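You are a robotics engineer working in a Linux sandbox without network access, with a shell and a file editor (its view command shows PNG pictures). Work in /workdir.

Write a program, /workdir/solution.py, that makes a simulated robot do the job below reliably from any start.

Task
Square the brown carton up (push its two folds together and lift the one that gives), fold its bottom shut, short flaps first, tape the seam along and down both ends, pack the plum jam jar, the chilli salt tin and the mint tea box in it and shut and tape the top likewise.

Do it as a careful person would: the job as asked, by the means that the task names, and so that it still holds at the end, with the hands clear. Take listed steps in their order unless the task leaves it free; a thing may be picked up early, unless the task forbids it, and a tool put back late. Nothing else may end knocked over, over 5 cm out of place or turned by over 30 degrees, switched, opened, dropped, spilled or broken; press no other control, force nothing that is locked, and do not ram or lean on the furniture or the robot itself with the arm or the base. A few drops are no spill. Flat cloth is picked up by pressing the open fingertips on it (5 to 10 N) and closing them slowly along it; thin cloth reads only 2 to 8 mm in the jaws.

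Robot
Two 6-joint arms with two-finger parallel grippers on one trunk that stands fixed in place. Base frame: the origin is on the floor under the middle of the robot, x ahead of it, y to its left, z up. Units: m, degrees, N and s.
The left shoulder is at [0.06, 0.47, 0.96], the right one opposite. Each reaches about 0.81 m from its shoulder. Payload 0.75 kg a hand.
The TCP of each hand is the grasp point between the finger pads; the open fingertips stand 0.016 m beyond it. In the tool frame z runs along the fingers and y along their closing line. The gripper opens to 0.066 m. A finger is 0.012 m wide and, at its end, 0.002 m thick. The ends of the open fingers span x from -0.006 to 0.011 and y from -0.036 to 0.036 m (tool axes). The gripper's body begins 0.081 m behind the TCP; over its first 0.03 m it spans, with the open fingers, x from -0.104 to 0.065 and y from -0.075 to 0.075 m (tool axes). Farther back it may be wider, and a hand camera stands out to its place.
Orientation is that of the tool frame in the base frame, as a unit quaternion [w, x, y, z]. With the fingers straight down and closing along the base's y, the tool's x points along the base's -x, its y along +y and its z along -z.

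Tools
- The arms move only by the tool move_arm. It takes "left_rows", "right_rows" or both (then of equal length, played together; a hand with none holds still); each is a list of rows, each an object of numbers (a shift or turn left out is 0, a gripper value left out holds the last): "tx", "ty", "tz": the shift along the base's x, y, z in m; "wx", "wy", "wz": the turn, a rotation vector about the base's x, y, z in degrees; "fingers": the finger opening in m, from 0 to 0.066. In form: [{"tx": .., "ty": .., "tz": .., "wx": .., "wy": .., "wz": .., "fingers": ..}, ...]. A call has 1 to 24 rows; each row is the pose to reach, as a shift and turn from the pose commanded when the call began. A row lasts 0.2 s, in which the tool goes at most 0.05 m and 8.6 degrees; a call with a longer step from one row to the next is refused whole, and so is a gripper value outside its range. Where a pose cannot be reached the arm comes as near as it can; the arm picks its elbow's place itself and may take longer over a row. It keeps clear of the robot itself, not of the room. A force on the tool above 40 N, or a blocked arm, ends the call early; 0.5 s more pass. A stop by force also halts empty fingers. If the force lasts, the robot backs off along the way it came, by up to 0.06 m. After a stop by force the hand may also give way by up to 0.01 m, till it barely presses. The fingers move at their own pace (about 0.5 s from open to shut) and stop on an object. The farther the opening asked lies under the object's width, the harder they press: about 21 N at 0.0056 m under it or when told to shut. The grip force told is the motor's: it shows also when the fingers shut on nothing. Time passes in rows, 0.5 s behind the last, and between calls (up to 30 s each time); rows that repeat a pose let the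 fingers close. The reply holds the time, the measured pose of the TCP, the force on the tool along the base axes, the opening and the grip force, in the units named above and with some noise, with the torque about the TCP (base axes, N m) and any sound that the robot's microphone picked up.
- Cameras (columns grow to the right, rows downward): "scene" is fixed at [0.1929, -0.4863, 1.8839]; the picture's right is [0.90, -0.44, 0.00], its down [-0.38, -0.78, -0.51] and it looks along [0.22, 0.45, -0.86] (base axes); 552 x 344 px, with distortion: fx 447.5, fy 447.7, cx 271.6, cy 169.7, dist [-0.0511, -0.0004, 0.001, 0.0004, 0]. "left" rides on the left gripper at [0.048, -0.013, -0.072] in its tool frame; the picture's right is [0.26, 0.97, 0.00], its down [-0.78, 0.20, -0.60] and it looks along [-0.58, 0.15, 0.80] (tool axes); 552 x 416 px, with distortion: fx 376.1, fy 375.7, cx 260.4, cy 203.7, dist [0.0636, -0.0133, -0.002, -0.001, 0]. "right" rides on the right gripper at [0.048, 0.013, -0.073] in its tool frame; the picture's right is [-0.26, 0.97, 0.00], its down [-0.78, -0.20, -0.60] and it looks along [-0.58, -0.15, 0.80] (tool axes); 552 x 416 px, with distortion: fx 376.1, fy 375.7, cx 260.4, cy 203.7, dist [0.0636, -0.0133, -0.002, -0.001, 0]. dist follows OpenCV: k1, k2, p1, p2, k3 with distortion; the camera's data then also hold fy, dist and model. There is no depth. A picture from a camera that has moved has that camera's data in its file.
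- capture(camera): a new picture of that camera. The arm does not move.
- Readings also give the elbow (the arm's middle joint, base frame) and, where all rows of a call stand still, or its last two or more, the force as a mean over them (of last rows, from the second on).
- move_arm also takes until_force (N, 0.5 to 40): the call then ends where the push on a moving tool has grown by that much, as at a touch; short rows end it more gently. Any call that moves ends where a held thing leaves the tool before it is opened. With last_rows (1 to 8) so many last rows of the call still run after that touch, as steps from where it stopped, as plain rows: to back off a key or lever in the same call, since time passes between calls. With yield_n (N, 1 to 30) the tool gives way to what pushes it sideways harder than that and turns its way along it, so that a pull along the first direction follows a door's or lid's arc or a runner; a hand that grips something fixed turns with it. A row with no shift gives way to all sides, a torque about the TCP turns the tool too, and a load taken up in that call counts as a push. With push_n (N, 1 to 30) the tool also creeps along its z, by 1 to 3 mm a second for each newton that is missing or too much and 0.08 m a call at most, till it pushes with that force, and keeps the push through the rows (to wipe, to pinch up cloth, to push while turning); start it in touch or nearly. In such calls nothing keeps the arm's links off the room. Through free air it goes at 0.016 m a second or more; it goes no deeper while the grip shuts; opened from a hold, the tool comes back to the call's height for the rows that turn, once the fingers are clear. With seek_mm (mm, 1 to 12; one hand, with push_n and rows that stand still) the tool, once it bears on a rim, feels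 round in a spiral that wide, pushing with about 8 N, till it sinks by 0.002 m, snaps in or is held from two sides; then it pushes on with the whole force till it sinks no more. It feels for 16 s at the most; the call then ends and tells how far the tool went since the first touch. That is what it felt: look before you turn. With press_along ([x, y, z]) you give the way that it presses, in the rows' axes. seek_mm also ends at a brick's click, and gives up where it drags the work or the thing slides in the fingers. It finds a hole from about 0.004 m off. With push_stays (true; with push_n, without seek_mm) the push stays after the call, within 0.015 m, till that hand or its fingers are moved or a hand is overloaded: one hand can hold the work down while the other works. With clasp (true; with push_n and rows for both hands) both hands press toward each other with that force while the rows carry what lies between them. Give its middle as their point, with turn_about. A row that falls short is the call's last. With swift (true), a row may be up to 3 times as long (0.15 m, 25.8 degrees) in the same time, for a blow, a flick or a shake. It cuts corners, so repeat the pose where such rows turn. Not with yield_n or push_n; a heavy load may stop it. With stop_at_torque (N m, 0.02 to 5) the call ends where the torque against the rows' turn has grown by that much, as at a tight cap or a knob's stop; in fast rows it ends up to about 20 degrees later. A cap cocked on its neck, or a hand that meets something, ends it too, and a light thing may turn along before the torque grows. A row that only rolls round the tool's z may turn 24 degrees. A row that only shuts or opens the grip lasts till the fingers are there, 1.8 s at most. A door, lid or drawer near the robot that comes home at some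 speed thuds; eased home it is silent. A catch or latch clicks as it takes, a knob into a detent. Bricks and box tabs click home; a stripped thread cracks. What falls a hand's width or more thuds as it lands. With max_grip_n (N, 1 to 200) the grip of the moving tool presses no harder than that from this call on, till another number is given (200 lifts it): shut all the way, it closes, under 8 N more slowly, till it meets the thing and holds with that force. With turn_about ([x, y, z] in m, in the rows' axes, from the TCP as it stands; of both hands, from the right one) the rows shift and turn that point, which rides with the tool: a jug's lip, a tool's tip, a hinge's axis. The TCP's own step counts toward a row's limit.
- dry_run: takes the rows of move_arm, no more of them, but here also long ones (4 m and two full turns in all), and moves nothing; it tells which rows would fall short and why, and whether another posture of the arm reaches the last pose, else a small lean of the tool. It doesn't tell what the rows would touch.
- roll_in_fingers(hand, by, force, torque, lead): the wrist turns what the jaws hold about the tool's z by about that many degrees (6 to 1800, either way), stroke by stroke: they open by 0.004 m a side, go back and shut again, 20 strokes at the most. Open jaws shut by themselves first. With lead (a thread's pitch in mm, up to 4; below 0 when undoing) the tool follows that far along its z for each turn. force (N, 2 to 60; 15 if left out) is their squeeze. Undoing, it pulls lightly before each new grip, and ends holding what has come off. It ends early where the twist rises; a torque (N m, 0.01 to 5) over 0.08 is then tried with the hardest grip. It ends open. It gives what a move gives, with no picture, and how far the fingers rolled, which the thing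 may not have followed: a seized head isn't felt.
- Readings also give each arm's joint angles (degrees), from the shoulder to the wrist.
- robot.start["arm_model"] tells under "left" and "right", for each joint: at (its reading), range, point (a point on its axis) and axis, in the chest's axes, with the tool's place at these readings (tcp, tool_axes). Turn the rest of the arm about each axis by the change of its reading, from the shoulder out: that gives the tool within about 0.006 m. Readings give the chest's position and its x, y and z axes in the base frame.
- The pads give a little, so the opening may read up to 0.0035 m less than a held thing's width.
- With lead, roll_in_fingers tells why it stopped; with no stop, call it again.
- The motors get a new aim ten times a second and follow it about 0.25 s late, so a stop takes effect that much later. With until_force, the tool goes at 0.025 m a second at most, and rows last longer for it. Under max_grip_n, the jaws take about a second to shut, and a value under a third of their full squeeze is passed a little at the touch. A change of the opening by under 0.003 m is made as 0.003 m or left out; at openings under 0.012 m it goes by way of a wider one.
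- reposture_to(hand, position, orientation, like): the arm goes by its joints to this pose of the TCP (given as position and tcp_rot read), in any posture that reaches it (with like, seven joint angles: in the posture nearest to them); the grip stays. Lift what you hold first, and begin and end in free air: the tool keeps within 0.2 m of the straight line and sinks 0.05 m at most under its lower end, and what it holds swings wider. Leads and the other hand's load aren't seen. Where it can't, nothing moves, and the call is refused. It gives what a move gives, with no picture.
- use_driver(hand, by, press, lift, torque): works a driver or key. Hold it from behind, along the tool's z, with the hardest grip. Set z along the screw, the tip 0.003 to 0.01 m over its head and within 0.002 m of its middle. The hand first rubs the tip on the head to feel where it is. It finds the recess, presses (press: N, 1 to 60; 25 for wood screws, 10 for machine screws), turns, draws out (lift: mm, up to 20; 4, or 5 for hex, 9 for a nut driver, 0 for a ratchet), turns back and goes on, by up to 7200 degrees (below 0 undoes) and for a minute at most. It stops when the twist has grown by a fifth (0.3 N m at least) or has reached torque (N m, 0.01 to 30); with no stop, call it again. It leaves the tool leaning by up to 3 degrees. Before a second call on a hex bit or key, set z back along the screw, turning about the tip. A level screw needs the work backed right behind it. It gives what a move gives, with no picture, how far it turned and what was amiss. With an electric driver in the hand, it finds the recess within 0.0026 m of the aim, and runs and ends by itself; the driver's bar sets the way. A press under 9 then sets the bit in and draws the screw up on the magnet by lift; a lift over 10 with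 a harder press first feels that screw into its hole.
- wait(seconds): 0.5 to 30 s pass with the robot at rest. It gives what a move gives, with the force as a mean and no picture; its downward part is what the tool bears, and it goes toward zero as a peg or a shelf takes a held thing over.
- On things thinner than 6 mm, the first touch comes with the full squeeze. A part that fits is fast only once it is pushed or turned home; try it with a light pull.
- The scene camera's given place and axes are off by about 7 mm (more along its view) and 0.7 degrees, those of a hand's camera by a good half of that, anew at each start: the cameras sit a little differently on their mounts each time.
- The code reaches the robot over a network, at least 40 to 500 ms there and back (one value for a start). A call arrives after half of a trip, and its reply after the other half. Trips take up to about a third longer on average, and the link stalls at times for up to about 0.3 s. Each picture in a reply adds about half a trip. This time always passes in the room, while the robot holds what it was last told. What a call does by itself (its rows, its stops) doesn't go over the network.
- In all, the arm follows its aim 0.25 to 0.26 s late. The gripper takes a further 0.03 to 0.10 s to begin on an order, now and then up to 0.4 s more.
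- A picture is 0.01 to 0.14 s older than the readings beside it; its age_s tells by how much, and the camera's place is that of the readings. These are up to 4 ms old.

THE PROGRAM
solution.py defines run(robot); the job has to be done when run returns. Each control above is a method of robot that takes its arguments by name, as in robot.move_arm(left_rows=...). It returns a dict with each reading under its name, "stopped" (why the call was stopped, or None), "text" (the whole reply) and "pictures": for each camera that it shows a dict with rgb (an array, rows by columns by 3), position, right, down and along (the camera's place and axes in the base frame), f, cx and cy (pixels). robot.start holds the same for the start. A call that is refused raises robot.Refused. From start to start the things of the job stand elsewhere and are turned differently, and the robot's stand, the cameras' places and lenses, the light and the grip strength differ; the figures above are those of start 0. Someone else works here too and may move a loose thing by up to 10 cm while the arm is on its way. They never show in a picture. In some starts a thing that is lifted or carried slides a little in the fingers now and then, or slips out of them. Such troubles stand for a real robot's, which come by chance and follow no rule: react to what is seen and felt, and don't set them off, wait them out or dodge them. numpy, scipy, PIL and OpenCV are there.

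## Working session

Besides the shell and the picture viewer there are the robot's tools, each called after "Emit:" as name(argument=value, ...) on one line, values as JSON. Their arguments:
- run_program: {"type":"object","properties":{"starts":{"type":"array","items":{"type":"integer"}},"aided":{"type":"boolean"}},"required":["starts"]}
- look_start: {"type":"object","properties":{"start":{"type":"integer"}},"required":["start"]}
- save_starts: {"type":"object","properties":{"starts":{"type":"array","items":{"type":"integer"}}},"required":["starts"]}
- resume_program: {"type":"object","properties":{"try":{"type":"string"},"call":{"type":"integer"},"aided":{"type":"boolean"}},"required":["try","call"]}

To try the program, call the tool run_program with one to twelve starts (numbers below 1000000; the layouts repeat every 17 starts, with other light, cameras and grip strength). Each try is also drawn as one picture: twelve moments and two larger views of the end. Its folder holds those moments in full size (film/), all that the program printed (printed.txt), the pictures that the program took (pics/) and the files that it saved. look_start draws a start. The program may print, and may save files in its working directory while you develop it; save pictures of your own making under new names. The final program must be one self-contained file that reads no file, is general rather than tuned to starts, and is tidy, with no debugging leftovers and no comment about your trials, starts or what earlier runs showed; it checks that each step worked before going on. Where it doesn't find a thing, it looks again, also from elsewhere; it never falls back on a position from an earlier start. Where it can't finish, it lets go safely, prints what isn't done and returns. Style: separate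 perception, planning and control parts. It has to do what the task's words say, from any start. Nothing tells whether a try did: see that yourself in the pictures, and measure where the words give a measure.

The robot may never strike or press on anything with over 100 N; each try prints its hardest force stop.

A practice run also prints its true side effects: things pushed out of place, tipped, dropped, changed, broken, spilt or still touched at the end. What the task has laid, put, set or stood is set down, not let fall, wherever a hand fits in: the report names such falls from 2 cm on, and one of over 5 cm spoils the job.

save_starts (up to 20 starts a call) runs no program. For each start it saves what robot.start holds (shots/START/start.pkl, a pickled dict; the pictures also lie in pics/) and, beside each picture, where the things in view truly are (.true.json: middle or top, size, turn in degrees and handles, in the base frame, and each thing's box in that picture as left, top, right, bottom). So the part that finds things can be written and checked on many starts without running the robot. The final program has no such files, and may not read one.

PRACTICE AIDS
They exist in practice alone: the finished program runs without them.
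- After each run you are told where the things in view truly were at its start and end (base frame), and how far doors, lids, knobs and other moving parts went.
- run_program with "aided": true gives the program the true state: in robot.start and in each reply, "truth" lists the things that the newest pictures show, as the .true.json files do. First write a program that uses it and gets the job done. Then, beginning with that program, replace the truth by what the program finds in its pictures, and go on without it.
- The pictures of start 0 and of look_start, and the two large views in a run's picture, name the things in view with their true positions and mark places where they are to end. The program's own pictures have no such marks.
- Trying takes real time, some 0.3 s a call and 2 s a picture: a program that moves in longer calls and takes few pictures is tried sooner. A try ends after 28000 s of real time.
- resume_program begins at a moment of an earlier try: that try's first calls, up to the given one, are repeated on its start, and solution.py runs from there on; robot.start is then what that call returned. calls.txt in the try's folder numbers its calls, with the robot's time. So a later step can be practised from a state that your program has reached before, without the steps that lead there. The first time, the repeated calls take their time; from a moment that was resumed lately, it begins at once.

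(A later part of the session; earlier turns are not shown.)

```bash
cd /workdir; grep -E "VARIANT|TROUBLE" runs/094*/dev.txt; cat src/d_planning2.py | sed -n 1,200p
```

```text
VARIANT 0.022 45 {'left': -90, 'right': 90} 0.066 asked -25 got [3 2 0] [-16 2 0]
VARIANT -0.014 45 {'left': -90, 'right': 90} 0.066 asked 25 got [1 1 0] [2 3 0]
VARIANT 0.0 62 {'left': -90, 'right': 90} 0.066 asked 25 got [4 2 0] [4 4 0]
VARIANT 0.022 30 {'left': -90, 'right': 90} 0.066 asked 25 got [3 2 0] [29 2 0]
VARIANT 0.022 45 {'left': 90, 'right': 90} 0.066 asked -25 got [-2 2 0] [-23 3 1]
VARIANT 0.0 45 {'left': 0, 'right': 0} failed no free way for the left and the right arm
VARIANT 0.0 60 {'left': 90, 'right': 90} 0.066 asked -25 got [1 2 0] [1 2 0]


def both(value_of):
    return {hand: value_of(hand) for hand in SIDE}


def raised(step, height):
    return {hand: shifted(pose, height * Z) for hand, pose in step.items()}


def overlooking(hand, target):
    """A pose from which a hand's camera sees what lies round a point."""
    way = (target - shoulder(hand)) * (1, 1, 0)
    pitch = np.interp(np.linalg.norm(way), [0.28, 0.45], [28, -5])
    return reachable(hand, looking(hand, target, rz(heading(way)) @ ry(pitch) @ DOWN, 0.33))


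# ---- Squaring the carton up ----

def opened(flat, angle):
    """The carton that the flat one becomes when its near fold is lifted by that angle."""
    return Carton(flat.point(0, 0.075 - HALF_SHORT * cosd(angle), 0.002 + HALF_SHORT * sind(angle)), flat.yaw,
                  "lying", 90 - angle)


def drag_stroke(flat, place):
    """Poses of the flat carton in a stroke that takes it to its place, or as near as the hands can turn it."""
    turn = wrap(place.yaw - flat.yaw)
    end = place.centre - np.interp(abs(turn), [46, 60], [0, 0.07]) * X
    return [Flat(flat.centre + (end - flat.centre) * share, flat.yaw + np.clip(turn, -46, 46) * share)
            for share in np.linspace(0, 1, 7)]


def dragging(stroke):
    """Both hands' fingertips on the flat carton along a stroke."""
    middle = (stroke[0].yaw + stroke[-1].yaw) / 2
    return [both(lambda hand: at_tip(flat.point(*rz(-middle) @ Y * 0.1 * SIDE[hand]) + 0.011 * Z,
                                     rx(-8 * SIDE[hand]) @ DOWN)) for flat in stroke]


def squaring_place(flat, gun, things):
    """Where the flat carton has room to be squared, and whether the gun would be in its way."""
    least = max(thing.centre[1] for thing in things) + 0.31
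    gun_points = np.concatenate(GUN_PARTS) @ gun.axes.T + gun.centre
    most = min(0.07, gun_points[:, 1].min() - 0.26)
    place = Flat(vec(SQUARING_X, max(least, min(most, flat.centre[1])), TABLE), 0)
    first = drag_stroke(flat, place)
    boxes = [box for pose in (*first[1:], *drag_stroke(first[-1], place), opened(place, 135)) for box in pose.boxes()]
    return place, clearance([gun_points], boxes) < 0.012


def pinning(flat, short, height):
    """Left fingertips so far short of the upper layer's edge, beneath which the lower layer stands out a little."""
    return at_tip(flat.point(-0.1195 - short, 0.085, height), flat.axes @ ry(-42) @ frame(-Z, Y))


def hooking(flat, angle):
    """Right hand with its lower finger under the near fold, which it has lifted by that angle."""
    tilt = np.interp(angle, [45, 100], [18, 45])
    fold = vec(-0.04, -0.03, 0.007) + rx(-angle) @ vec(0, -0.152, 0) - 0.002 * sind(angle) * Y
    under = rx(min(tilt - 5, 90 - angle)) @ Z * np.interp(angle, [30, 80], [0.0105, 0.02])
    return at_tip(flat.point(*(fold - under)), flat.axes @ rx(tilt) @ DOWN, 0.05, -1)


def hook_push(flat, angle):
    """Force that pushes the two folds together and keeps the finger under the near one."""
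    return flat.axes @ vec(-0.3, 1, -0.6 * min(angle / 60, 1)) * np.interp(angle, [8, 30, 60], [5.9, 3.5, 2.3])


# ---- Standing it up and turning it over ----

def pinching(carton, tipped, opening, back=0.0):
    """Both hands at the short bottom flaps of a carton that is tipped so far from lying towards bottom up."""
    def pose(hand):
        R = carton.axes @ ry(tipped - (53 if hand == LEFT else 58)) @ DOWN
        return Pose(carton.point(*ry(tipped) @ vec(-0.1095, HALF_LONG * SIDE[hand], 0)) - back * R[:, 2], R, opening)

    return both(pose)


def pinching_from_above(carton, opening):
    return {hand: pose._replace(R=carton.axes @ ry(-10 * SIDE[hand]) @ DOWN)
            for hand, pose in pinching(carton, 90, opening).items()}


def moved_to(carton, place, share, height):
    """The carton so far on its way to a place, with its middle at that height."""
    centre = carton.centre + (place.centre - carton.centre) * share
    return replace(carton, centre=vec(*centre[:2], height), yaw=carton.yaw + wrap(place.yaw - carton.yaw) * share)


def standing_up(carton):
    """Steps that lift the lying carton, tip it and set it down bottom up, and the carton as it then stands."""
    lifted = replace(carton, centre=vec(0.45, min(carton.centre[1], 0.04), 0.885))
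    stood = Carton(vec(0.345, 0, MIDDLE_HEIGHT["bottom up"]), 0, "bottom up", carton.shear)
    steps = [pinching(replace(carton, centre=carton.centre + 0.03 * Z), 0, 0.0)]
    steps += [pinching(moved_to(lifted, stood, share, 0.885 + 0.007 * sind(180 * share)), 90 * share, 0.0)
              for share in np.linspace(0, 1, 10)]
    return steps, stood


def spinning(carton):
    """Steps that carry the standing carton by its flaps to the work place."""
    low = MIDDLE_HEIGHT["bottom up"] - 0.001
    way = [(share, low + 0.011) for share in np.linspace(0, 1, 7)] + [(1, low)]
    return [pinching_from_above(moved_to(carton, WORK, *point), 0.0) for point in way]


def holding_ends(carton, gap):
    """Both hands' fingertips so far from the carton's end walls, to either side of the tape."""
    return both(lambda hand: at_tip(carton.point(0, SIDE[hand] * (0.111 + gap), 0.022),
                                    carton.axes @ rx(-45 * SIDE[hand]) @ rz(-90 * SIDE[hand]) @ DOWN, OPEN))


def strayed(carton):
    """Whether the standing carton is too far from its work place for the hands to reach all round it."""
    place = PLACES[carton.attitude]
    return np.linalg.norm((carton.centre - place.centre)[:2]) > 0.028 or abs(wrap(carton.yaw - place.yaw)) > 9


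def clasping(middle, yaw, turned, slope, gap):
    """The hands on the end walls: the open left one turns the carton, the right one's tips are the pivot."""
    axes, up = rz(yaw), ry(-turned) @ Z
    fingers = -(cosd(slope) * Y + sind(slope) * up)
    left = axes @ frame(fingers, np.cross(fingers, ry(-turned) @ X))
    right = axes @ frame(cosd(48) * Y - sind(48) * ry(-18) @ Z, ry(-18) @ Z) @ rz(-90)
    return {LEFT: at_tip(middle + axes @ Y * (0.109 + gap + 0.004 * abs(sind(slope))), left, OPEN),
            RIGHT: at_tip(middle - axes @ Y * (0.111 + gap), right)}


def turning_over(carton):
    """(middle, yaw, turned, slope) at each stage of turning the clasped carton over and setting it down."""
    here, there, end = carton.centre * (1, 1, 0), vec(0.365, 0.03, 0), PACKING.centre * (1, 1, 0)
    stages = [(here + 0.85 * Z, carton.yaw, 0, 30), (here + 0.862 * Z, carton.yaw, 0, 28), (there + 0.875 * Z, -28, 0, 10)]
    stages += [(there + height * Z, -28, turned, slope) for turned, slope, height in (
        (20, 5, 0.915), (45, 0, 0.92), (70, 0, 0.92), (90, 0, 0.92), (112, 0, 0.915), (135, 0, 0.905), (160, -3, 0.885),
        (180, -6, 0.85))]
    return stages + [(end + 0.825 * Z, PACKING.yaw, 180, -17), (end + 0.805 * Z, PACKING.yaw, 180, -22)]


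# ---- Folding flaps ----

SHORT_FLAP, LONG_FLAP = {LEFT: FAR, RIGHT: NEAR}, {LEFT: INNER, RIGHT: OUTER}


def overfolding(carton, angle, off=0.002):
    """Both hands on the short flaps of the empty carton, which they can fold far past level."""
    radius, lean = np.interp(angle, [110, 150], [0.05, 0.035]), np.interp(angle, [0, 90, 120, 170], [25, 18, 14, 0])
    return both(lambda hand: at_tip(carton.flap_point(SHORT_FLAP[hand], angle, radius, off, 0.008),
                                    carton.axes @ rx(-SIDE[hand] * lean) @ ry(-6) @ DOWN))


def spreading(carton, walls, angle):
    """Both hands on the inner faces of two opposite flaps."""
    if walls is SHORT_FLAP:
        turns, radius, off = {LEFT: ry(-10), RIGHT: ry(0)}, 0.055, -0.004
    else:
        turns, radius, off = {LEFT: ry(-18) @ rx(-5), RIGHT: rx(20) @ ry(8)}, 0.06, -0.007
    return both(lambda hand: at_tip(carton.flap_point(walls[hand], angle, radius, off), carton.axes @ turns[hand] @ DOWN))


def tucking(carton, angle, off=0.002, radius=0.052, along=0.012):
    """Both hands on the short flaps of the full carton: the left one shut, the right one with its nearer finger."""
    return {LEFT: at_tip(carton.flap_point(FAR, angle, radius, off + 0.002, along), carton.axes @ rx(-42) @ rz(-90) @ DOWN),
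            RIGHT: at_tip(carton.flap_point(NEAR, angle, radius, off, along), carton.axes @ rx(10) @ ry(3) @ DOWN, OPEN, -1)}


def straddling(carton, depth):
    """The open right hand with a finger on each short flap."""
    return at_tip(carton.point(0.026, 0.046, SHORT_CREASE - depth), carton.axes @ rx(10) @ ry(3) @ DOWN, OPEN, 1)


def folding_long(carton, hand, angle, radius=0.06, off=0.005):
    """A hand on its long flap, so far along it that the two hands pass each other at the seam."""
    share = np.clip(angle / 60, 0, 1)
    turn = rx(-14) @ ry(-34) if hand == LEFT else rx(14 - 14 * share) @ rz(-8 - 4 * share) @ ry(40 + 15 * share)
    along = 0.028 if hand == LEFT else -0.012
    return at_tip(carton.flap_point(LONG_FLAP[hand], angle, radius, off, along), carton.axes @ turn @ DOWN)


def propping(carton, angle, off=0.005):
    """The right fingertips low on the outer flap, in line with the left ones."""
    pose = folding_long(carton, RIGHT, max(angle, rest_angle(carton, RIGHT)), 0.04, off)
    return shifted(pose, carton.axes @ Y * 0.035)


def rest_angle(carton, hand):
    return min(carton.upper[LONG_FLAP[hand]], 40)


def before_long(carton, hand):
    return folding_long(carton, hand, rest_angle(carton, hand), 0.063, 0.024)


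def flap_push(carton, hand, angle):
    """Force that holds a long flap at that angle."""
    return carton.axes @ vec(SIDE[hand] * cosd(angle), 0, -sind(angle)) * (2.2 + 0.085 * angle)


def barring(carton, along=-0.012, height=0.0, across=-0.023):
```

```bash
cd /workdir; grep -n "VARIANT" runs/094*/dev.txt | cut -c1-20; awk 'NR>=1' runs/094*/dev.txt | tail -120 | cut -c1-210 | head -90
```

```text
222:VARIANT 0.022 45
238:VARIANT -0.014 4
252:VARIANT 0.0 62 {
266:VARIANT 0.022 30
282:VARIANT 0.022 45
286:VARIANT 0.0 45 {
301:VARIANT 0.0 60 {
> 198 t=353 close_bottom/close/tape_far_end/lay pic 66
   199 lay roll n2 L lack[8 10 -9] w23.4 roller [3 106 14] TRUE [-1 120 -6] lean 55 tilt 91 t6 -0.68 push[0 -8 0]  
   200 lay roll n8 L lack[5 9 -1] w23.4 roller [1 107 -37] TRUE [-1 120 -56] lean 56 tilt 90 t6 -0.44 push[0 -8 0]  !rip
   201 tape_far_end roll n9 L lack[2 3 3] w23.4 roller [0 103 -42] TRUE [-3 120 -59] lean 43 tilt 89 t6 -0.47 push[-0 -4 -0]  
   202 tape_far_end roll n5 L lack[1 2 3] w23.4 roller [0 103 -43] TRUE [-3 122 -58] lean 36 tilt 89 t6 -0.43 push[0 -4 -0]  !snap
   203 tape_far_end roll n4 L lack[1 0 -0] w23.4 roller [-1 148 -39] TRUE [-2 170 -52] lean 29 tilt 89 t6 -0.25 push[0 0 0]  
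   204 tape_far_end roll n6 L lack[-1 -1 5] w23.1 roller [8 165 35] TRUE [11 184 24] lean 25 tilt 92 t6 -0.20 push[0 0 0]  
> 204 t=364 close_bottom/close/put_gun pic 66
   205 put_gun travel n21 L lack[-1 0 2] F[6 -2 -4] w23   
   206 put_gun travel n14 L lack[0 -0 0] F[3 -2 -4] w22   
   207 put_gun move n2 L lack[1 -1 1] F[1 -1 -2] w22   
   208 put_gun move n8 L lack[-2 1 -1] F[1 -0 0] w22   
   209 put_gun move n9 L lack[1 1 -0] F[-1 -1 3] w22   
   210 put_gun move n1 L lack[1 1 1] F[-2 -1 6] w22   
> 210 t=381 close_bottom/close/put_gun/release_handle pic 66
   211 release_handle grip n1 L lack[1 1 1] F[0 -1 0] w50   
   212 release_handle shift n5 L lack[1 1 -0] F[0 -1 -2] w50   
   213 put_gun move n2 L lack[2 -0 1] F[-0 0 -2] w50   
  = tape gun pics 66.. shares [0.91] cpu 0.2 found [562 418 769] 7.9 true [567 419 769] 8.0 
   216 close shift n6 R lack[3 -0 -0] F[-0 -0 -1] w0   
   217 close shift n2 R lack[2 -0 1] F[-1 -0 -2] w0   
> 217 t=389 close_bottom/close/lacking_tape pic 68
   218 approach travel n21 L lack[2 0 1] F[-4 2 -1] w66 R lack[-2 -1 -1] F[2 3 -0] w66   
   219 approach travel n1 L lack[1 -1 1] F[-4 3 -1] w66 R lack[-1 -1 -1] F[2 4 -0] w66   
> 219 t=395 close_bottom/close/lacking_tape/see_shut pic 68
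  = carton pics 68.. shares [0.92, 0.44] cpu 1.3 found [385 47 864] -51.2 bot 3 [90 90 89 90] true [388 47 864] -50.7 bot 2 [91 93 90 90] 
  = find_bare {'near end': 0, 'far end': 0, 'near half': 0, 'far half': 0}
  = carton pics 74.. shares [0.79] cpu 0.3 found [386 48 864] -50.8 bot 3 [90 90 89 90] true [388 47 864] -50.7 bot 2 [91 93 90 90] 
   228 CODE travel n15 L lack[1 -1 -2] F[-8 2 -0] w66 R lack[0 -2 1] F[0 1 2] w66   
   229 CODE follow n3 L lack[0 -1 -2] F[-1 0 1] w66 R lack[1 1 1] F[-1 -3 1] w66   
   230 CODE settle n1 L lack[0 -0 -0] F[-8 4 0] w66   
   231 CODE settle n1 R lack[-1 -0 0] F[-1 -3 1] w66   
   232 CODE follow n3 L lack[0 2 1] F[10 3 -2] w66 R lack[1 0 1] F[-7 -8 1] w66  | [391 45 864] -48.4 bot 2 [91 93 90 90] 
   233 CODE follow n3 L lack[1 0 3] F[6 5 -2] w66 R lack[-1 1 -0] F[-6 -3 -1] w66  | [392 46 864] -48.4 bot 2 [91 93 90 90] 
   235 CODE follow n4 L lack[1 3 -2] F[12 0 2] w66 R lack[-1 0 -0] F[-5 -8 0] w66  | [380 61 864] -48.0 bot 2 [91 93 90 90] 
   237 CODE follow n3 L lack[-0 4 -22] F[6 6 20] w66 R lack[3 -3 -1] F[-6 -4 2] w66  | [381 60 864] -47.9 bot 2 [91 93 90 90] 
   238 CODE follow n3 L lack[0 0 1] F[-5 3 1] w66 R lack[-3 -2 -2] F[2 3 -0] w66  | [382 58 864] -48.0 bot 2 [91 93 90 90] 
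   239 CODE follow n2 L lack[0 -1 2] F[-7 2 -0] w66 R lack[-1 -2 -3] F[1 3 -0] w66   
VARIANT 0.022 45 {'left': -90, 'right': 90} 0.066 asked -25 got [3 2 0] [-16 2 0]
   240 CODE step_aside n21 L lack[-0 -0 -1] F[4 -0 0] w66 R lack[-0 -1 -1] F[0 0 -2] w66  | [381 58 864] -48.0 bot 2 [91 93 90 90] 
   241 CODE step_aside n9 L lack[0 -0 -0] F[2 -0 1] w66 R lack[0 -1 -1] F[2 0 -2] w66  | [381 58 864] -48.0 bot 2 [91 ? 90 ?] 
  = carton pics 78.. shares [0.81, 0.81] cpu 0.4 found [380 59 864] -47.9 bot 3 [90 90 89 90] true [381 58 864] -48.0 bot 2 [91 90 90 90] 
   244 CODE travel n21 L lack[1 -0 -0] F[-6 2 -1] w66 R lack[0 -1 1] F[0 0 1] w66  | [382 58 864] -48.0 bot 2 [91 93 90 90] 
   245 CODE travel n8 L lack[1 -0 -1] F[-7 4 1] w66 R lack[3 -1 1] F[1 1 1] w66   
   246 CODE follow n3 L lack[0 0 1] F[8 -3 -1] w66 R lack[1 1 2] F[-0 -2 2] w66   
   247 CODE settle n1 R lack[-2 0 -1] F[-1 -4 2] w66   
   248 CODE settle n1 L lack[0 -0 -1] F[-1 -0 -1] w66 R lack[1 -2 0] F[-0 0 -0] w66   
   249 CODE settle n1 R lack[-0 0 -1] F[1 3 -2] w66   
   250 CODE follow n3 L lack[2 2 -1] F[8 3 -2] w66 R lack[2 2 2] F[-7 -7 1] w66  | [382 57 864] -45.4 bot 2 [91 93 90 90] 
   251 CODE follow n3 L lack[1 2 -1] F[6 3 -2] w66 R lack[1 1 0] F[-5 -4 -1] w66  | [383 58 864] -45.2 bot 2 [91 93 90 90] 
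   253 CODE follow n4 L lack[-0 -1 -3] F[-3 7 -0] w66 R lack[1 -2 -4] F[-3 0 -2] w66  | [385 59 864] -45.4 bot 2 [91 93 90 90] 
   255 CODE follow n3 L lack[0 0 -3] F[3 4 0] w66 R lack[0 -1 -2] F[-4 -4 1] w66  | [384 59 864] -45.6 bot 2 [91 93 90 90] 
   256 CODE follow n3 L lack[-1 -1 -3] F[-7 3 0] w66 R lack[-1 0 -2] F[2 2 -1] w66  | [383 57 864] -46.1 bot 2 [91 93 90 90] 
   257 CODE follow n2 L lack[-2 -3 2] F[-1 1 -2] w66 R lack[-1 2 -1] F[3 2 -1] w66   
VARIANT -0.014 45 {'left': -90, 'right': 90} 0.066 asked 25 got [1 1 0] [2 3 0]
   258 CODE step_aside n21 L lack[-0 1 0] F[4 -1 2] w66 R lack[1 -1 0] F[1 1 0] w66  | [383 57 864] -46.0 bot 2 [91 93 90 90] 
   259 CODE step_aside n9 L lack[0 1 -1] F[1 0 2] w66 R lack[1 -1 -0] F[2 0 -1] w66  | [383 57 864] -46.0 bot 2 [91 ? 90 ?] 
  = carton pics 82.. shares [0.76, 0.76] cpu 0.4 found [381 58 864] -46.0 bot 3 [90 90 89 90] true [383 57 864] -46.0 bot 2 [91 90 90 90] 
   262 CODE travel n21 L lack[1 -0 0] F[-6 1 -0] w66 R lack[-0 -2 2] F[-0 0 1] w66  | [383 57 864] -46.1 bot 2 [91 93 90 90] 
   263 CODE travel n11 L lack[1 -0 -2] F[-7 3 1] w66 R lack[2 -1 1] F[-0 2 2] w66   
   264 CODE follow n3 L lack[-0 -1 1] F[8 -2 -1] w66 R lack[1 0 1] F[-1 -2 1] w66   
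   265 CODE settle n1 R lack[-1 -1 0] F[-1 -2 1] w66   
   266 CODE follow n3 L lack[1 1 1] F[10 2 -2] w66 R lack[1 -0 0] F[-7 -8 0] w66  | [386 55 864] -43.3 bot 2 [90 93 90 90] 
   267 CODE follow n3 L lack[1 1 0] F[4 4 -1] w66 R lack[-0 1 -1] F[-6 -4 -2] w66  | [387 56 864] -43.7 bot 2 [90 93 90 90] 
   269 CODE follow n4 L lack[0 -2 -2] F[-3 8 0] w66 R lack[0 -3 -3] F[-4 -1 -2] w66  | [388 57 864] -43.3 bot 2 [90 93 90 90] 
   271 CODE follow n3 L lack[-0 -1 -3] F[-2 6 2] w66 R lack[-1 -2 -2] F[-4 -4 2] w66  | [388 56 864] -43.5 bot 2 [90 93 90 90] 
   272 CODE follow n3 L lack[0 -1 2] F[5 -2 -1] w66 R lack[-2 -1 -3] F[2 2 -2] w66  | [387 55 864] -43.9 bot 2 [90 93 90 90] 
   273 CODE follow n2 L lack[1 -2 3] F[4 -2 -2] w66 R lack[0 -1 -2] F[1 3 -2] w66   
VARIANT 0.0 62 {'left': -90, 'right': 90} 0.066 asked 25 got [4 2 0] [4 4 0]
   274 CODE step_aside n21 L lack[-0 -0 -1] F[4 0 0] w66 R lack[-0 0 -0] F[0 -0 -2] w66  | [387 55 864] -44.0 bot 2 [90 93 90 90] 
   275 CODE step_aside n10 L lack[-0 -0 -1] F[2 -1 1] w66 R lack[0 -1 -0] F[-0 1 -1] w66  | [387 55 864] -44.0 bot 2 [90 ? 90 ?] 
  = carton pics 86.. shares [0.86, 0.86] cpu 0.4 found [385 55 864] -43.8 bot 2 [90 90 89 90] true [387 55 864] -44.0 bot 2 [90 90 90 90] 
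   278 CODE travel n21 L lack[2 -1 1] F[-5 2 -1] w66 R lack[-1 -1 0] F[-1 -1 1] w66  | [387 55 864] -43.9 bot 2 [90 93 90 90] 
   279 CODE travel n4 L lack[2 -1 -0] F[-6 2 -1] w66 R lack[-1 -1 0] F[-1 -1 0] w66   
   280 CODE follow n3 L lack[0 0 1] F[5 -3 -0] w66 R lack[1 1 1] F[-1 -3 0] w66   
   281 CODE settle n1 R lack[-0 -1 -1] F[-0 -0 -3] w66   
   282 CODE follow n3 L lack[1 0 -1] F[12 3 -1] w66 R lack[-0 2 2] F[-8 -10 -1] w66  | [390 54 864] -41.4 bot 2 [90 93 90 90] 
   283 CODE follow n3 L lack[1 0 1] F[5 5 -2] w66 R lack[0 1 1] F[-6 -7 -3] w66  | [390 54 864] -41.6 bot 2 [90 93 90 90] 
   285 CODE follow n4 L lack[5 3 -4] F[-3 8 1] w66 R lack[-2 -3 -6] F[-1 2 -0] w66  | [408 36 864] -40.5 bot 2 [90 93 90 90] 
   287 CODE follow n3 L lack[0 3 -24] F[3 8 20] w66 R lack[-2 -6 -25] F[-15 -20 24] w66  | [409 38 864] -40.8 bot 2 [90 93 90 90] 
   288 CODE follow n3 L lack[-0 2 -7] F[0 -1 1] w66 R lack[-4 -2 -13] F[1 0 1] w66  | [410 37 864] -40.8 bot 2 [90 93 90 90] 
   289 CODE follow n2 L lack[-1 -1 -0] F[-6 4 -1] w66 R lack[-2 -1 -3] F[2 2 -0] w66   
VARIANT 0.022 30 {'left': -90, 'right': 90} 0.066 asked 25 got [3 2 0] [29 2 0]
   290 CODE step_aside n21 L lack[0 -0 -0] F[3 -1 1] w66 R lack[0 -1 -2] F[3 1 1] w66  | [410 37 864] -41.0 bot 2 [90 ? 90 90] 
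   291 CODE step_aside n6 L lack[-1 0 -1] F[3 -0 1] w66 R lack[1 -1 -1] F[3 0 1] w66  | [410 37 864] -41.0 bot 2 [90 ? 90 ?] 
  = carton pics 90.. shares [0.92, 0.92] cpu 0.4 found [408 38 864] -40.8 bot 2 [90 90 89 90] true [410 37 864] -41.0 bot 2 [90 90 90 90] 
   294 CODE travel n21 L lack[1 1 0] F[0 1 1] w66 R lack[2 -2 2] F[0 -0 2] w66  | [410 37 864] -40.8 bot 2 [90 93 90 90] 
   295 CODE travel n6 L lack[1 -0 -2] F[-7 2 -0] w66 R lack[2 -2 2] F[1 0 0] w66   
   296 CODE follow n3 L lack[1 1 0] F[7 -3 -1] w66 R lack[1 1 3] F[-1 -2 1] w66   
   297 CODE settle n1 R lack[0 -0 -1] F[0 1 -1] w66   
```

```bash
cd /workdir; cat src/e_control.py; sed -n 200,348p src/d_planning2.py
```

```text
# ======================================================================================
# Control
# ======================================================================================

FRICTION = vec(0.2, 0.7, 0.4, 0.2, 0.14, 0.33)      # degrees by which each joint trails its aim
STIFFNESS = vec(100, 250, 250, 58, 120, 28)        # N m for a radian


def sag(hand, q):
    """How far the arm's own weight turns each joint, with the opposite sign."""
    _, R, joints, axes = chain(hand, q)
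    upper, fore, tool = rz(-SIDE[hand] * q[0]) @ ry(q[1]), unit(joints[3] - joints[2]), R[:, 2]
    levers = np.array([0 * Z, 1.13 * upper[:, 2] + 0.12 * upper[:, 0] + 0.52 * fore + 0.2 * tool,
                       0.53 * fore + 0.1 * tool, 0.64 * tool - 0.06 * R[:, 0], 0.33 * tool - 0.04 * R[:, 0], 0 * Z])
    return (axes * np.cross(levers, Z)).sum(1)


@dataclass
class Arm:
    """What an arm was last told, and what is known of its errors and its load."""
    hand: str
    goal: np.ndarray                    # true joint angles aimed at
    opening: float
    offsets: np.ndarray                 # true less read joint angles
    way: np.ndarray                     # the way each joint last moved, from -1 to 1
    bias: np.ndarray                    # correction learnt in this posture
    base: np.ndarray                    # true less modelled place of the whole arm
    push: np.ndarray                    # force that it is meant to exert
    load: Load = NO_LOAD
    sent: Pose = None                   # pose last commanded

    def command(self):
        """Pose to command so that the soft arm comes to rest at its goal and exerts its push."""
        q, R, weight = self.goal, forward(self.hand, self.goal).R, self.load.weight * Z
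        moment = np.cross(R @ self.load.centre, weight) + np.cross(R @ self.load.contact, self.push)
        give = np.degrees(jacobian(self.hand, q).T @ np.r_[weight + self.push, moment] / STIFFNESS)
        return forward(self.hand, q - self.offsets + sag(self.hand, q) + FRICTION * self.way + self.bias + give)


class Arms:
    """Moves both arms by true poses."""

    def __init__(self, robot):
        self.robot, self.reply, self.heard = robot, robot.start, ""
        self.arm = {hand: Arm(hand, self.read(hand), OPEN, *np.zeros((3, 6)), *np.zeros((2, 3))) for hand in SIDE}
        for arm in self.arm.values():
            arm.sent = arm.command()

    def read(self, hand):
        return np.delete(self.reply[hand + "_joint angles"], 2)

    def joints(self, hand):
        return self.read(hand) + self.arm[hand].offsets

    def width(self, hand):
        return self.reply[hand + "_gripper_width"]

    def force(self, hand):
        return vec(*self.reply[hand + "_contact_force"])

    def pose(self, hand):
        return shifted(forward(hand, self.joints(hand), self.width(hand)), self.arm[hand].base)

    def goal(self, hand):
        return shifted(forward(hand, self.arm[hand].goal, self.arm[hand].opening), self.arm[hand].base)

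    def lack(self, hand):
        """From where a hand is to where it is meant to be."""
        return self.goal(hand).p - self.pose(hand).p

    def parts(self, hand):
        arm = self.arm[hand]
        return [part + arm.base for part in arm_parts(hand, self.joints(hand), self.width(hand), arm.load.parts)]

    def set_errors(self, hand, offsets, base):
        arm = self.arm[hand]
        arm.goal, arm.offsets, arm.base = arm.goal + offsets - arm.offsets, offsets, base

    def carry(self, hand, load):
        self.arm[hand].load = load

    def note(self, reply):
        self.reply = reply
        self.heard += "".join(line for line in reply["text"].split("\n") if line.startswith("heard"))

    def wait(self, seconds):
        self.note(self.robot.wait(seconds=seconds))

    def play(self, rows, push=None, **options):
        """Sends rows of (joint angles, opening), split where a row would be too long. A push builds up gently."""
        orders = []
        state = {hand: replace(self.arm[hand]) for hand in rows[0]}
        changes = {hand: (push or {}).get(hand, 0 * Z) - arm.push for hand, arm in state.items()}
        ramp = 1 + int(max(map(np.linalg.norm, changes.values())) / 3)
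        for number, row in enumerate(rows + rows[-1:] * (ramp - len(rows))):
            before, state = state, {hand: replace(arm) for hand, arm in state.items()}
            for hand, arm in state.items():
                q, arm.opening = row[hand]
                arm.way, arm.goal = np.clip(arm.way + (q - arm.goal) / 0.15, -1, 1), q
                arm.push = arm.push + changes[hand] / ramp * (number < ramp)
                arm.sent = arm.command()
            count = 1 + int(max(max(np.linalg.norm(arm.sent.p - before[hand].sent.p) / 0.048,
                                    np.linalg.norm(to_rotvec(arm.sent.R @ before[hand].sent.R.T)) / 8.3)
                                for hand, arm in state.items()))
            orders += [{hand: replace(arm, sent=between(before[hand].sent, arm.sent, index / count))
                        for hand, arm in state.items()} for index in range(1, count + 1)]
        for first in range(0, len(orders), 21):
            self.send(orders[first:first + 21], options)

    def send(self, orders, options):
        keys = ("tx", "ty", "tz", "wx", "wy", "wz", "fingers")
        rows = {}
        for hand in orders[0]:
            origin = self.arm[hand].sent
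            rows[hand + "_rows"] = [
                dict(zip(keys, map(float, (*arm.sent.p - origin.p, *to_rotvec(arm.sent.R @ origin.R.T), arm.opening))))
                for arm in (order[hand] for order in orders)]
        self.note(self.robot.move_arm(**rows, **options))
        self.arm.update(orders[-1])
        if self.reply["stopped"] or "out of reach" in self.reply["text"]:
            for hand in orders[0]:
                arm = self.arm[hand]
                arm.goal, arm.push = self.joints(hand), 0 * Z
                arm.sent = arm.command()
            raise Trouble(f"a move was cut short: {self.reply['stopped'] or 'out of reach'}")

    def follow(self, steps, speed=0.035, turn=7, push=None, **options):
        """Takes the hands through steps of poses, at so many metres and degrees a row."""
        start = {hand: self.arm[hand].goal for hand in steps[0]}
        steps = [{hand: shifted(pose, -self.arm[hand].base) for hand, pose in step.items()} for step in steps]
        self.play(sample_motion(start, steps, speed, turn), push, **options)

    def move(self, hand, *poses, push=None, **options):
        self.follow([{hand: pose} for pose in poses], push=None if push is None else {hand: push}, **options)

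    def shift(self, shifts, **options):
        self.follow([{hand: shifted(self.goal(hand), shift) for hand, shift in shifts.items()}], **options)

    def grip(self, hands, opening, **options):
        self.play([{hand: (self.arm[hand].goal, opening) for hand in hands}], **options)

    def settle(self, *hands):
        """Works off what the joints lack of their aim. For free air only."""
        for _ in range(3):
            late = [hand for hand in hands if np.linalg.norm(self.lack(hand)) > 0.0015]
            if not late:
                return
            for hand in late:
                arm = self.arm[hand]
                lack = arm.goal - self.joints(hand)
                lack[np.abs(lack) < 0.06] = 0
                arm.way = np.where(lack, np.sign(lack), arm.way)
                arm.bias = np.clip(arm.bias + 0.8 * lack, -0.8, 0.8)
            self.play([{hand: (self.arm[hand].goal, self.arm[hand].opening) for hand in late}])

    def reposture(self, hand, q):
        """Goes to joint angles by an absolute command, after which the commanded pose is known again."""
        arm = replace(self.arm[hand], goal=q, way=np.sign(q - self.arm[hand].goal), bias=np.zeros(6), push=0 * Z)
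        sent = arm.command()
        x, y, z, w = map(float, Rotation.from_matrix(sent.R).as_quat())
        self.note(self.robot.reposture_to(hand=hand, position=sent.p.tolist(), orientation=[w, x, y, z],
                                          like=np.insert(q, 2, 0).tolist()))
        self.arm[hand] = replace(arm, sent=sent)
        if self.reply["stopped"]:
            raise Trouble(f"a move was cut short: {self.reply['stopped']}")

    def posture(self, hand, pose, flipped=False):
        return postures(hand, reachable(hand, shifted(pose, -self.arm[hand].base)))[flipped]

    def travel(self, targets, boxes):
        """Takes each hand round the boxes to a pose or to joint angles."""
        ends = {hand: self.posture(hand, end) if isinstance(end, Pose) else end for hand, end in targets.items()}
        bodies = {hand: Body(arm.goal, getattr(targets.get(hand), "opening", arm.opening), arm.load)
                  for hand, arm in self.arm.items()}
        for rows in plan_travel(bodies, ends, ROOM + boxes):
            for hand in rows[0]:
                self.arm[hand].bias = np.zeros(6)
            self.play(rows)
def barring(carton, along=-0.012, height=0.0, across=-0.023):
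    """The right fingers laid across the seam, which holds both long flaps down."""
    R = carton.axes @ rz(-6) @ ry(62) @ DOWN
    return at_tip(carton.on_top(across, along, height) + 0.003 * R[:, 0], R)


# ---- The tape gun ----

WALL = HALF_LONG + 0.002 + ROLLER               # from the carton's middle to the roller on an end wall


def gun_hover(grasp):
    return shifted(grasp, 0.11 * Z + 0.035 * unit(grasp.R[:, 0] * (1, 1, 0)))


def gun_grasp(gun):
    """The left hand round the gun's handle, askew as far as its last joint demands and leant as the deck allows."""
    for skew, lean in product(sorted(range(-24, 25, 2), key=abs), (25, 20, 15, 10, 5)):
        grasp = Pose(gun.point(-0.199, 0.033, -0.0025), rz(gun.yaw + skew) @ ry(-lean) @ DOWN @ rz(180), 0.05)
        way = np.array([postures(LEFT, reachable(LEFT, pose))[0]
                        for pose in (grasp, gun_hover(grasp), shifted(grasp, 0.2 * Z))])
        if (np.abs(way[:, 5]).max() < 164 and np.ptp(way[:, 5]) < 90
                and clearance(arm_parts(LEFT, way[0], grasp.opening), ROOM[1:]) > 0.012):
            return grasp
    raise OutOfReach("the left hand cannot take the tape gun")


def handy(gun, others):
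    """Whether the left hand can take the gun as it lies."""
    with suppress(OutOfReach):
        q = postures(LEFT, reachable(LEFT, gun_grasp(gun)))[0]
        return not gun.flipped and clearance(arm_parts(LEFT, q, 0.05), others) > 0.008
    return False


def in_the_way(gun):
    """Whether the gun lies where the carton and the hands need room."""
    return min(box_distance(WORK.centre[None], box)[0] for box in gun.boxes()) < 0.24


def gun_load(hold, weight=4.0):
    return Load(weight, vec(0.05, 0, 0.06), hold.roller, [hold.roller + part @ hold.axes.T for part in GUN_PARTS])


def roomiest(poses, lift, others):
    """Of some poses for the left hand, the one with most room from which it can also rise so far."""
    def room(pose):
        with suppress(OutOfReach):
            low, high = (postures(LEFT, reachable(LEFT, shifted(pose, height * Z)))[0] for height in (0, lift))
            if min(joint_margin(low), joint_margin(high)) > 3 and np.abs(high - low).max() < 90:
                return min(clearance(arm_parts(LEFT, low, pose.opening), ROOM[1:] + others), 0.025)
        return 0

    best = max(poses, key=room)
    if room(best) < 0.01:
        raise OutOfReach("the left hand cannot get at the fallen tape gun")
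    return best


def gun_dragging(gun, others):
    """Poses that take the left fingertips from the top of the fallen gun's roll to the open table."""
    def pose(point, turn, lean, roll=0):
        return at_tip(point, rz(heading(point - shoulder(LEFT)) + turn) @ ry(-lean) @ rz(roll) @ DOWN, 0.02)

    top = gun.point(*GUN_ROLL) * (1, 1, 0) + (GUN_HEIGHT + 0.029) * Z
    start = roomiest([pose(top, *option) for option in product((0, -30, 30, -60, 60), (20, 35, 50), (0, 90, -90))], 0.05, others)
    past_carton = [vec(0.55, 0.28, top[2])] if top[0] > 0.47 and top[1] < 0.25 else []
    return [start, *(at_tip(point, start.R, 0.02) for point in past_carton), pose(vec(*OPEN_TABLE, top[2]), 0, 20)]


def dangling_grasp(gun, others):
    """The left hand round the end of the fallen gun's handle."""
    place = vec(*gun.point(-0.262, 0.0335, 0)[:2], GUN_HEIGHT - 0.004)
    return roomiest([Pose(place, rz(gun.yaw) @ ry(lean) @ rz(turn) @ DOWN, 0.046)
                     for lean, turn in product((0, 15, -15), (0, 180))], 0.3, others)


def laying_out(turn):
    """Poses that lay the dangling gun out, with its nose dragging behind the hand."""
    def pose(back, height, lean):
        return Pose(GUN_LAID.point(-0.262 + back, 0.0335, height), GUN_LAID.axes @ ry(-lean) @ rz(turn) @ DOWN, 0.0)

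    arc = [pose(0.33 * (sind(84) - sind(angle)), 0.275 * cosd(angle) - 0.032, np.interp(angle, [30, 84], [35, 0]))
           for angle in np.linspace(0, 84, 9)]
    return [pose(0.36, 0.3, 0), pose(0.36, 0.28, 35), pose(0.36, 0.252, 35), *arc]


DANGLING = Load(4.0, 0.12 * Z, TIP * Z, [box_outline(vec(-0.04, -0.075, 0.1), vec(0.04, 0.075, 0.275), 0.014)])


def rolling(hold, carton, along, height, lean, across=0.0):
    """Left hand with the roller so far along the seam and above the top, and the gun leant ahead so far."""
    R = carton.axes @ rx(-lean) @ np.column_stack([-Z, -Y, -X]) @ hold.axes.T
    return Pose(carton.on_top(across, along, height) - R @ hold.roller, R, 0.0)


def inspecting(hand, carton):
    """A pose from which a hand's camera sees its end wall of the shut carton, and the top."""
    side = SIDE[hand]
    R = carton.axes @ (rz(-55) if hand == LEFT else rz(90)) @ ry(-10) @ DOWN
    return reachable(hand, looking(hand, carton.point(0, side * 0.09, 0.03), R, 0.24))


# ---- Packing ----

Grasp = namedtuple("Grasp", "thing pose")       # the thing's yaw is that of the hand
Slot = namedtuple("Slot", "along floor tilt")
SLOTS = (Slot(-0.062, 0.748, -3), Slot(0.002, 0.7445, 12), Slot(0.066, 0.748, 25))
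GRIP_DEPTH = 0.01                               # of the tool's centre point under a thing's top


def share_slots(things):
    """The farther off a thing stands, the more the hand leans to reach it, and the farther is its slot."""
    order = sorted(things, key=lambda thing: np.linalg.norm(thing.centre - shoulder(RIGHT)))
    return {thing.item: slot for thing, slot in zip(order, SLOTS)}


def thing_grasp(thing, tilt, others):
    """The right hand round a thing's top, turned so that the fingers miss its neighbours."""
    def pose(yaw):
        return reachable(RIGHT, Pose(thing.centre - GRIP_DEPTH * Z, rz(yaw) @ ry(-tilt) @ DOWN, OPEN))

    def merit(yaw):
        room = clearance(arm_parts(RIGHT, postures(RIGHT, pose(yaw))[0], OPEN)[:-2], ROOM[1:] + others)
        return min(room, 0.012) - abs(yaw - 10) * 1e-5

    yaw = max(wrap(thing.yaw, 90) + vec(-90, 0, 90) if thing.item.square else range(-60, 91, 15), key=merit)
    return Grasp(replace(thing, yaw=yaw), pose(yaw))


def setting(grasp, place):
    """The pose in which the hand stands the grasped thing at a place."""
    turn = rz(place.yaw - grasp.thing.yaw)
    return Pose(place.centre + turn @ (grasp.pose.p - grasp.thing.centre), turn @ grasp.pose.R, 0.0)


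def drawn_back(pose, height):
    """The hand raised, and backed the way it leans, so that its camera sees what it was at."""
    return shifted(pose, height * (Z - 0.8 * pose.R[:, 2] * (1, 1, 0)))


def thing_load(thing, grasp):
    box, = thing.boxes()
    outline = box.centre + box_outline(-box.half, box.half, 0.014) @ box.axes.T
    return Load(1.0, 0.02 * Z, TIP * Z, [(outline - grasp.p) @ grasp.R])


def in_slot(carton, item, slot):
    return Standing(vec(*carton.point(0, slot.along, 0)[:2], slot.floor + item.height), carton.yaw + 90, item)
```

```bash
cd /workdir; grep -c "centre_carton" runs/089*/dev.txt runs/090*/dev.txt; grep -h "TROUBLE" runs/089*/dev.txt runs/090*/dev.txt | cut -c1-150; grep -n "turn_over" runs/089_start260/dev.txt | cut -c1-200 | head -30
```

```text
runs/089_start173/dev.txt:7
runs/089_start176/dev.txt:7
runs/089_start184/dev.txt:8
runs/089_start201/dev.txt:7
runs/089_start260/dev.txt:8
runs/089_start261/dev.txt:9
runs/089_start262/dev.txt:7
runs/089_start263/dev.txt:7
runs/089_start264/dev.txt:7
runs/089_start265/dev.txt:42
runs/089_start266/dev.txt:1
runs/089_start267/dev.txt:23
runs/090_start270/dev.txt:2
runs/090_start271/dev.txt:4
runs/090_start272/dev.txt:9
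runs/090_start273/dev.txt:1
runs/090_start274/dev.txt:1
runs/090_start275/dev.txt:15
runs/090_start276/dev.txt:1
runs/090_start277/dev.txt:1
runs/090_start278/dev.txt:1
runs/090_start279/dev.txt:16
TROUBLE put_gun a move was cut short: stopped in row 15 (left hand): the held thing left the tool; the commanded pose is now the measured one
TROUBLE relay_gun no free way for the left arm
TROUBLE grip_handle a move was cut short: stopped in row 4 (left hand): the force on the tool passed its limit at 53 N (the readings are from after th
TROUBLE relay_gun a move was cut short: stopped in row 6 (left hand): the force on the tool passed its limit at 41 N (the readings are from after the 
TROUBLE stand_up a joint of the right arm would meet its limit
TROUBLE pack no free way for the right arm
TROUBLE spread_flaps the top flaps do not stay spread
TROUBLE put_gun a move was cut short: stopped in row 2 (left hand): the held thing left the tool; the commanded pose is now the measured one
TROUBLE aim_roller the roller is not to be seen by the seam
TROUBLE turn_over a move was cut short: stopped in row 5 (left hand): the force on the tool passed its limit at 48 N (the readings are from after the 
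TROUBLE centre_carton the carton is not at its work place
TROUBLE centre_carton the carton is not at its work place
TROUBLE centre_carton the carton is not at its work place
TROUBLE put_gun a move was cut short: stopped in row 21 (left hand): the held thing left the tool; the commanded pose is now the measured one
TROUBLE recover_gun a move was cut short: out of reach
TROUBLE relay_gun a move was cut short: stopped in row 5 (left hand): the force on the tool passed its limit at 46 N (the readings are from after the 
TROUBLE recover_gun a move was cut short: out of reach
TROUBLE close tape is lacking at the far end
TROUBLE close tape is lacking at the far end
TROUBLE close tape is lacking at the far end
TROUBLE tape_near_end the tape does not stick to the top
TROUBLE aim_roller a move was cut short: stopped in row 5 (left hand): the held thing left the tool; the commanded pose is now the measured one
TROUBLE see_shut the carton is not to be seen
TROUBLE relay_gun a move was cut short: stopped in row 5 (left hand): the held thing left the tool; the commanded pose is now the measured one
TROUBLE see_shut the carton is not to be seen
TROUBLE relay_gun a move was cut short: stopped in row 5 (left hand): the held thing left the tool; the commanded pose is now the measured one
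TROUBLE see_shut the carton is not to be seen
TROUBLE relay_gun a move was cut short: stopped in row 5 (left hand): the held thing left the tool; the commanded pose is now the measured one
TROUBLE see_shut the carton is not to be seen
TROUBLE relay_gun a move was cut short: stopped in row 5 (left hand): the held thing left the tool; the commanded pose is now the measured one
TROUBLE relay_gun a move was cut short: stopped in row 8 (left hand): the force on the tool passed its limit at 40 N (the readings are from after the 
TROUBLE grip_handle a move was cut short: stopped in row 4 (left hand): the force on the tool passed its limit at 43 N (the readings are from after th
TROUBLE relay_gun a move was cut short: stopped in row 11 (left hand): the held thing left the tool; the commanded pose is now the measured one
TROUBLE centre_carton the left arm cannot reach [0.549 0.037 0.926]
TROUBLE see_shut the carton is not to be seen
TROUBLE centre_carton a joint of the right arm would meet its limit
TROUBLE recover_gun the tape gun is not to be seen
TROUBLE recover_gun the tape gun is not to be seen
TROUBLE recover_gun the tape gun is not to be seen
TROUBLE recover_gun the tape gun is not to be seen
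TROUBLE relay_gun the left hand cannot get at the fallen tape gun
TROUBLE relay_gun the left hand cannot get at the fallen tape gun
TROUBLE relay_gun the left hand cannot get at the fallen tape gun
TROUBLE relay_gun the left hand cannot get at the fallen tape gun
TROUBLE grip_handle a move was cut short: stopped in row 4 (left hand): the force on the tool passed its limit at 45 N (the readings are from after th
TROUBLE grip_handle a move was cut short: stopped in row 4 (left hand): the force on the tool passed its limit at 49 N (the readings are from after th
TROUBLE see_shut the carton is not to be seen
TROUBLE grip_handle a move was cut short: stopped in row 4 (left hand): the force on the tool passed its limit at 41 N (the readings are from after th
TROUBLE see_shut the carton is not to be seen
TROUBLE take_gun a move was cut short: stopped in row 12 (left hand): the held thing left the tool; the commanded pose is now the measured one
TROUBLE recover_gun the tape gun is not to be seen
TROUBLE recover_gun the tape gun is not to be seen
TROUBLE recover_gun the tape gun is not to be seen
TROUBLE recover_gun the tape gun is not to be seen
TROUBLE relay_gun the left hand cannot get at the fallen tape gun
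TROUBLE relay_gun the left hand cannot get at the fallen tape gun
TROUBLE relay_gun the left hand cannot get at the fallen tape gun
TROUBLE relay_gun the left hand cannot get at the fallen tape gun
TROUBLE relay_gun the left hand cannot get at the fallen tape gun
TROUBLE relay_gun the left hand cannot get at the fallen tape gun
TROUBLE relay_gun the left hand cannot get at the fallen tape gun
TROUBLE relay_gun the left hand cannot get at the fallen tape gun
TROUBLE grip_handle a move was cut short: stopped in row 3 (left hand): the force on the tool passed its limit at 46 N (the readings are from after th
TROUBLE grip_handle a move was cut short: stopped in row 3 (left hand): the force on the tool passed its limit at 45 N (the readings are from after th
TROUBLE centre_carton the carton is not at its work place
219:> 235 t=388 turn_over pic 74
221:> 238 t=388 turn_over/centre_carton pic 77
222:   239 turn_over step_aside n16 L lack[-1 -1 -1] F[2 -0 0] w66 R lack[-1 1 -2] F[3 0 1] w66  | [384 43 864] -48.0 bot 2 [92 ? 90 ?] 
226:   246 turn_over follow n4 L lack[-0 2 -2] F[-5 2 1] w66 R lack[-1 -1 -1] F[0 2 2] w0   
227:   247 turn_over settle n1 L lack[2 -0 4] F[-7 2 1] w66 R lack[-1 -1 1] F[0 1 1] w0   
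228:   248 turn_over settle n1 L lack[0 0 2] F[6 -2 -2] w66 R lack[-0 0 -1] F[1 4 -2] w0   
229:   249 turn_over settle n1 L lack[0 -1 -1] F[2 -1 -1] w66   
230:   250 turn_over follow n3 L lack[1 3 -1] F[7 4 -2] w66 R lack[2 1 0] F[-5 -8 1] w0  | [379 42 864] -46.1 bot 2 [92 93 90 90] 
231:   251 turn_over follow n2 L lack[0 3 -6] F[0 4 -0] w66 R lack[1 2 1] F[-4 -4 -3] w0  | [379 43 872] -46.1 bot 2 [92 93 90 90] 
232:   252 turn_over follow n7 L lack[1 3 -1] F[6 1 -2] w66 R lack[4 -2 -2] F[-2 1 -2] w0  | [358 36 884] -25.8 bot 2 [92 93 90 90] 
233:   253 turn_over follow n5 L lack[4 4 -2] F[4 3 -1] w66 R lack[2 0 0] F[-2 -3 -3] w0  | [357 34 892] -25.7 bot 2 [92 93 90 90] 
234:   254 turn_over follow n6 L lack[4 3 -0] F[-2 3 1] w66 R lack[2 0 -0] F[-1 -3 -2] w0  | [358 34 890] -27.0 bot 2 [92 93 90 90] 
235:   255 turn_over follow n5 L lack[3 4 -1] F[1 5 -0] w66 R lack[2 0 -0] F[-2 -3 0] w0  | [364 30 887] -27.6 lyi 2 [92 92 90 90] 
236:   256 turn_over follow n4 L lack[3 3 -1] F[0 4 -1] w66 R lack[1 -0 -1] F[-2 -4 0] w0  | [369 28 886] -29.1 lyi 2 [92 92 90 90] 
237:   257 turn_over follow n5 L lack[2 1 -1] F[-1 4 2] w66 R lack[1 -1 -0] F[-1 -2 1] w0  | [376 26 881] -30.8 lyi 2 [92 92 90 90] 
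238:   258 turn_over follow n5 L lack[2 3 -2] F[-2 3 0] w66 R lack[1 -1 -0] F[-1 -2 2] w0  | [380 23 879] -31.8 lyi 2 [92 91 90 90] 
239:   259 turn_over follow n6 L lack[3 1 0] F[0 5 0] w66 R lack[1 -1 -0] F[-1 -2 1] w0  | [384 22 874] -31.0 upr -2 [0 -0 1 ?] 
240:   260 turn_over follow n5 L lack[2 2 -2] F[4 4 0] w66 R lack[1 -1 -1] F[-2 -3 1] w0  | [385 21 852] -30.4 upr -2 [0 0 1 ?] 
241:   261 turn_over follow n8 L lack[3 4 -3] F[-4 5 1] w66 R lack[1 1 -0] F[-3 -6 1] w0  | [412 9 826] -40.4 upr -2 [0 0 1 ?] 
242:   262 turn_over follow n3 L lack[2 3 -3] F[2 2 1] w66 R lack[2 -1 -1] F[-3 -5 2] w0  | [412 8 800] -41.2 upr -2 [-0 0 1 ?] 
243:   263 turn_over follow n3 L lack[-3 -1 -3] F[-6 2 1] w66 R lack[1 -1 -1] F[1 3 -2] w0  | [414 9 790] -40.6 upr -2 [-0 0 1 ?] 
244:   264 turn_over follow n6 L lack[1 -1 -0] F[0 -0 -2] w66 R lack[-1 3 3] F[1 -0 -1] w0   
```

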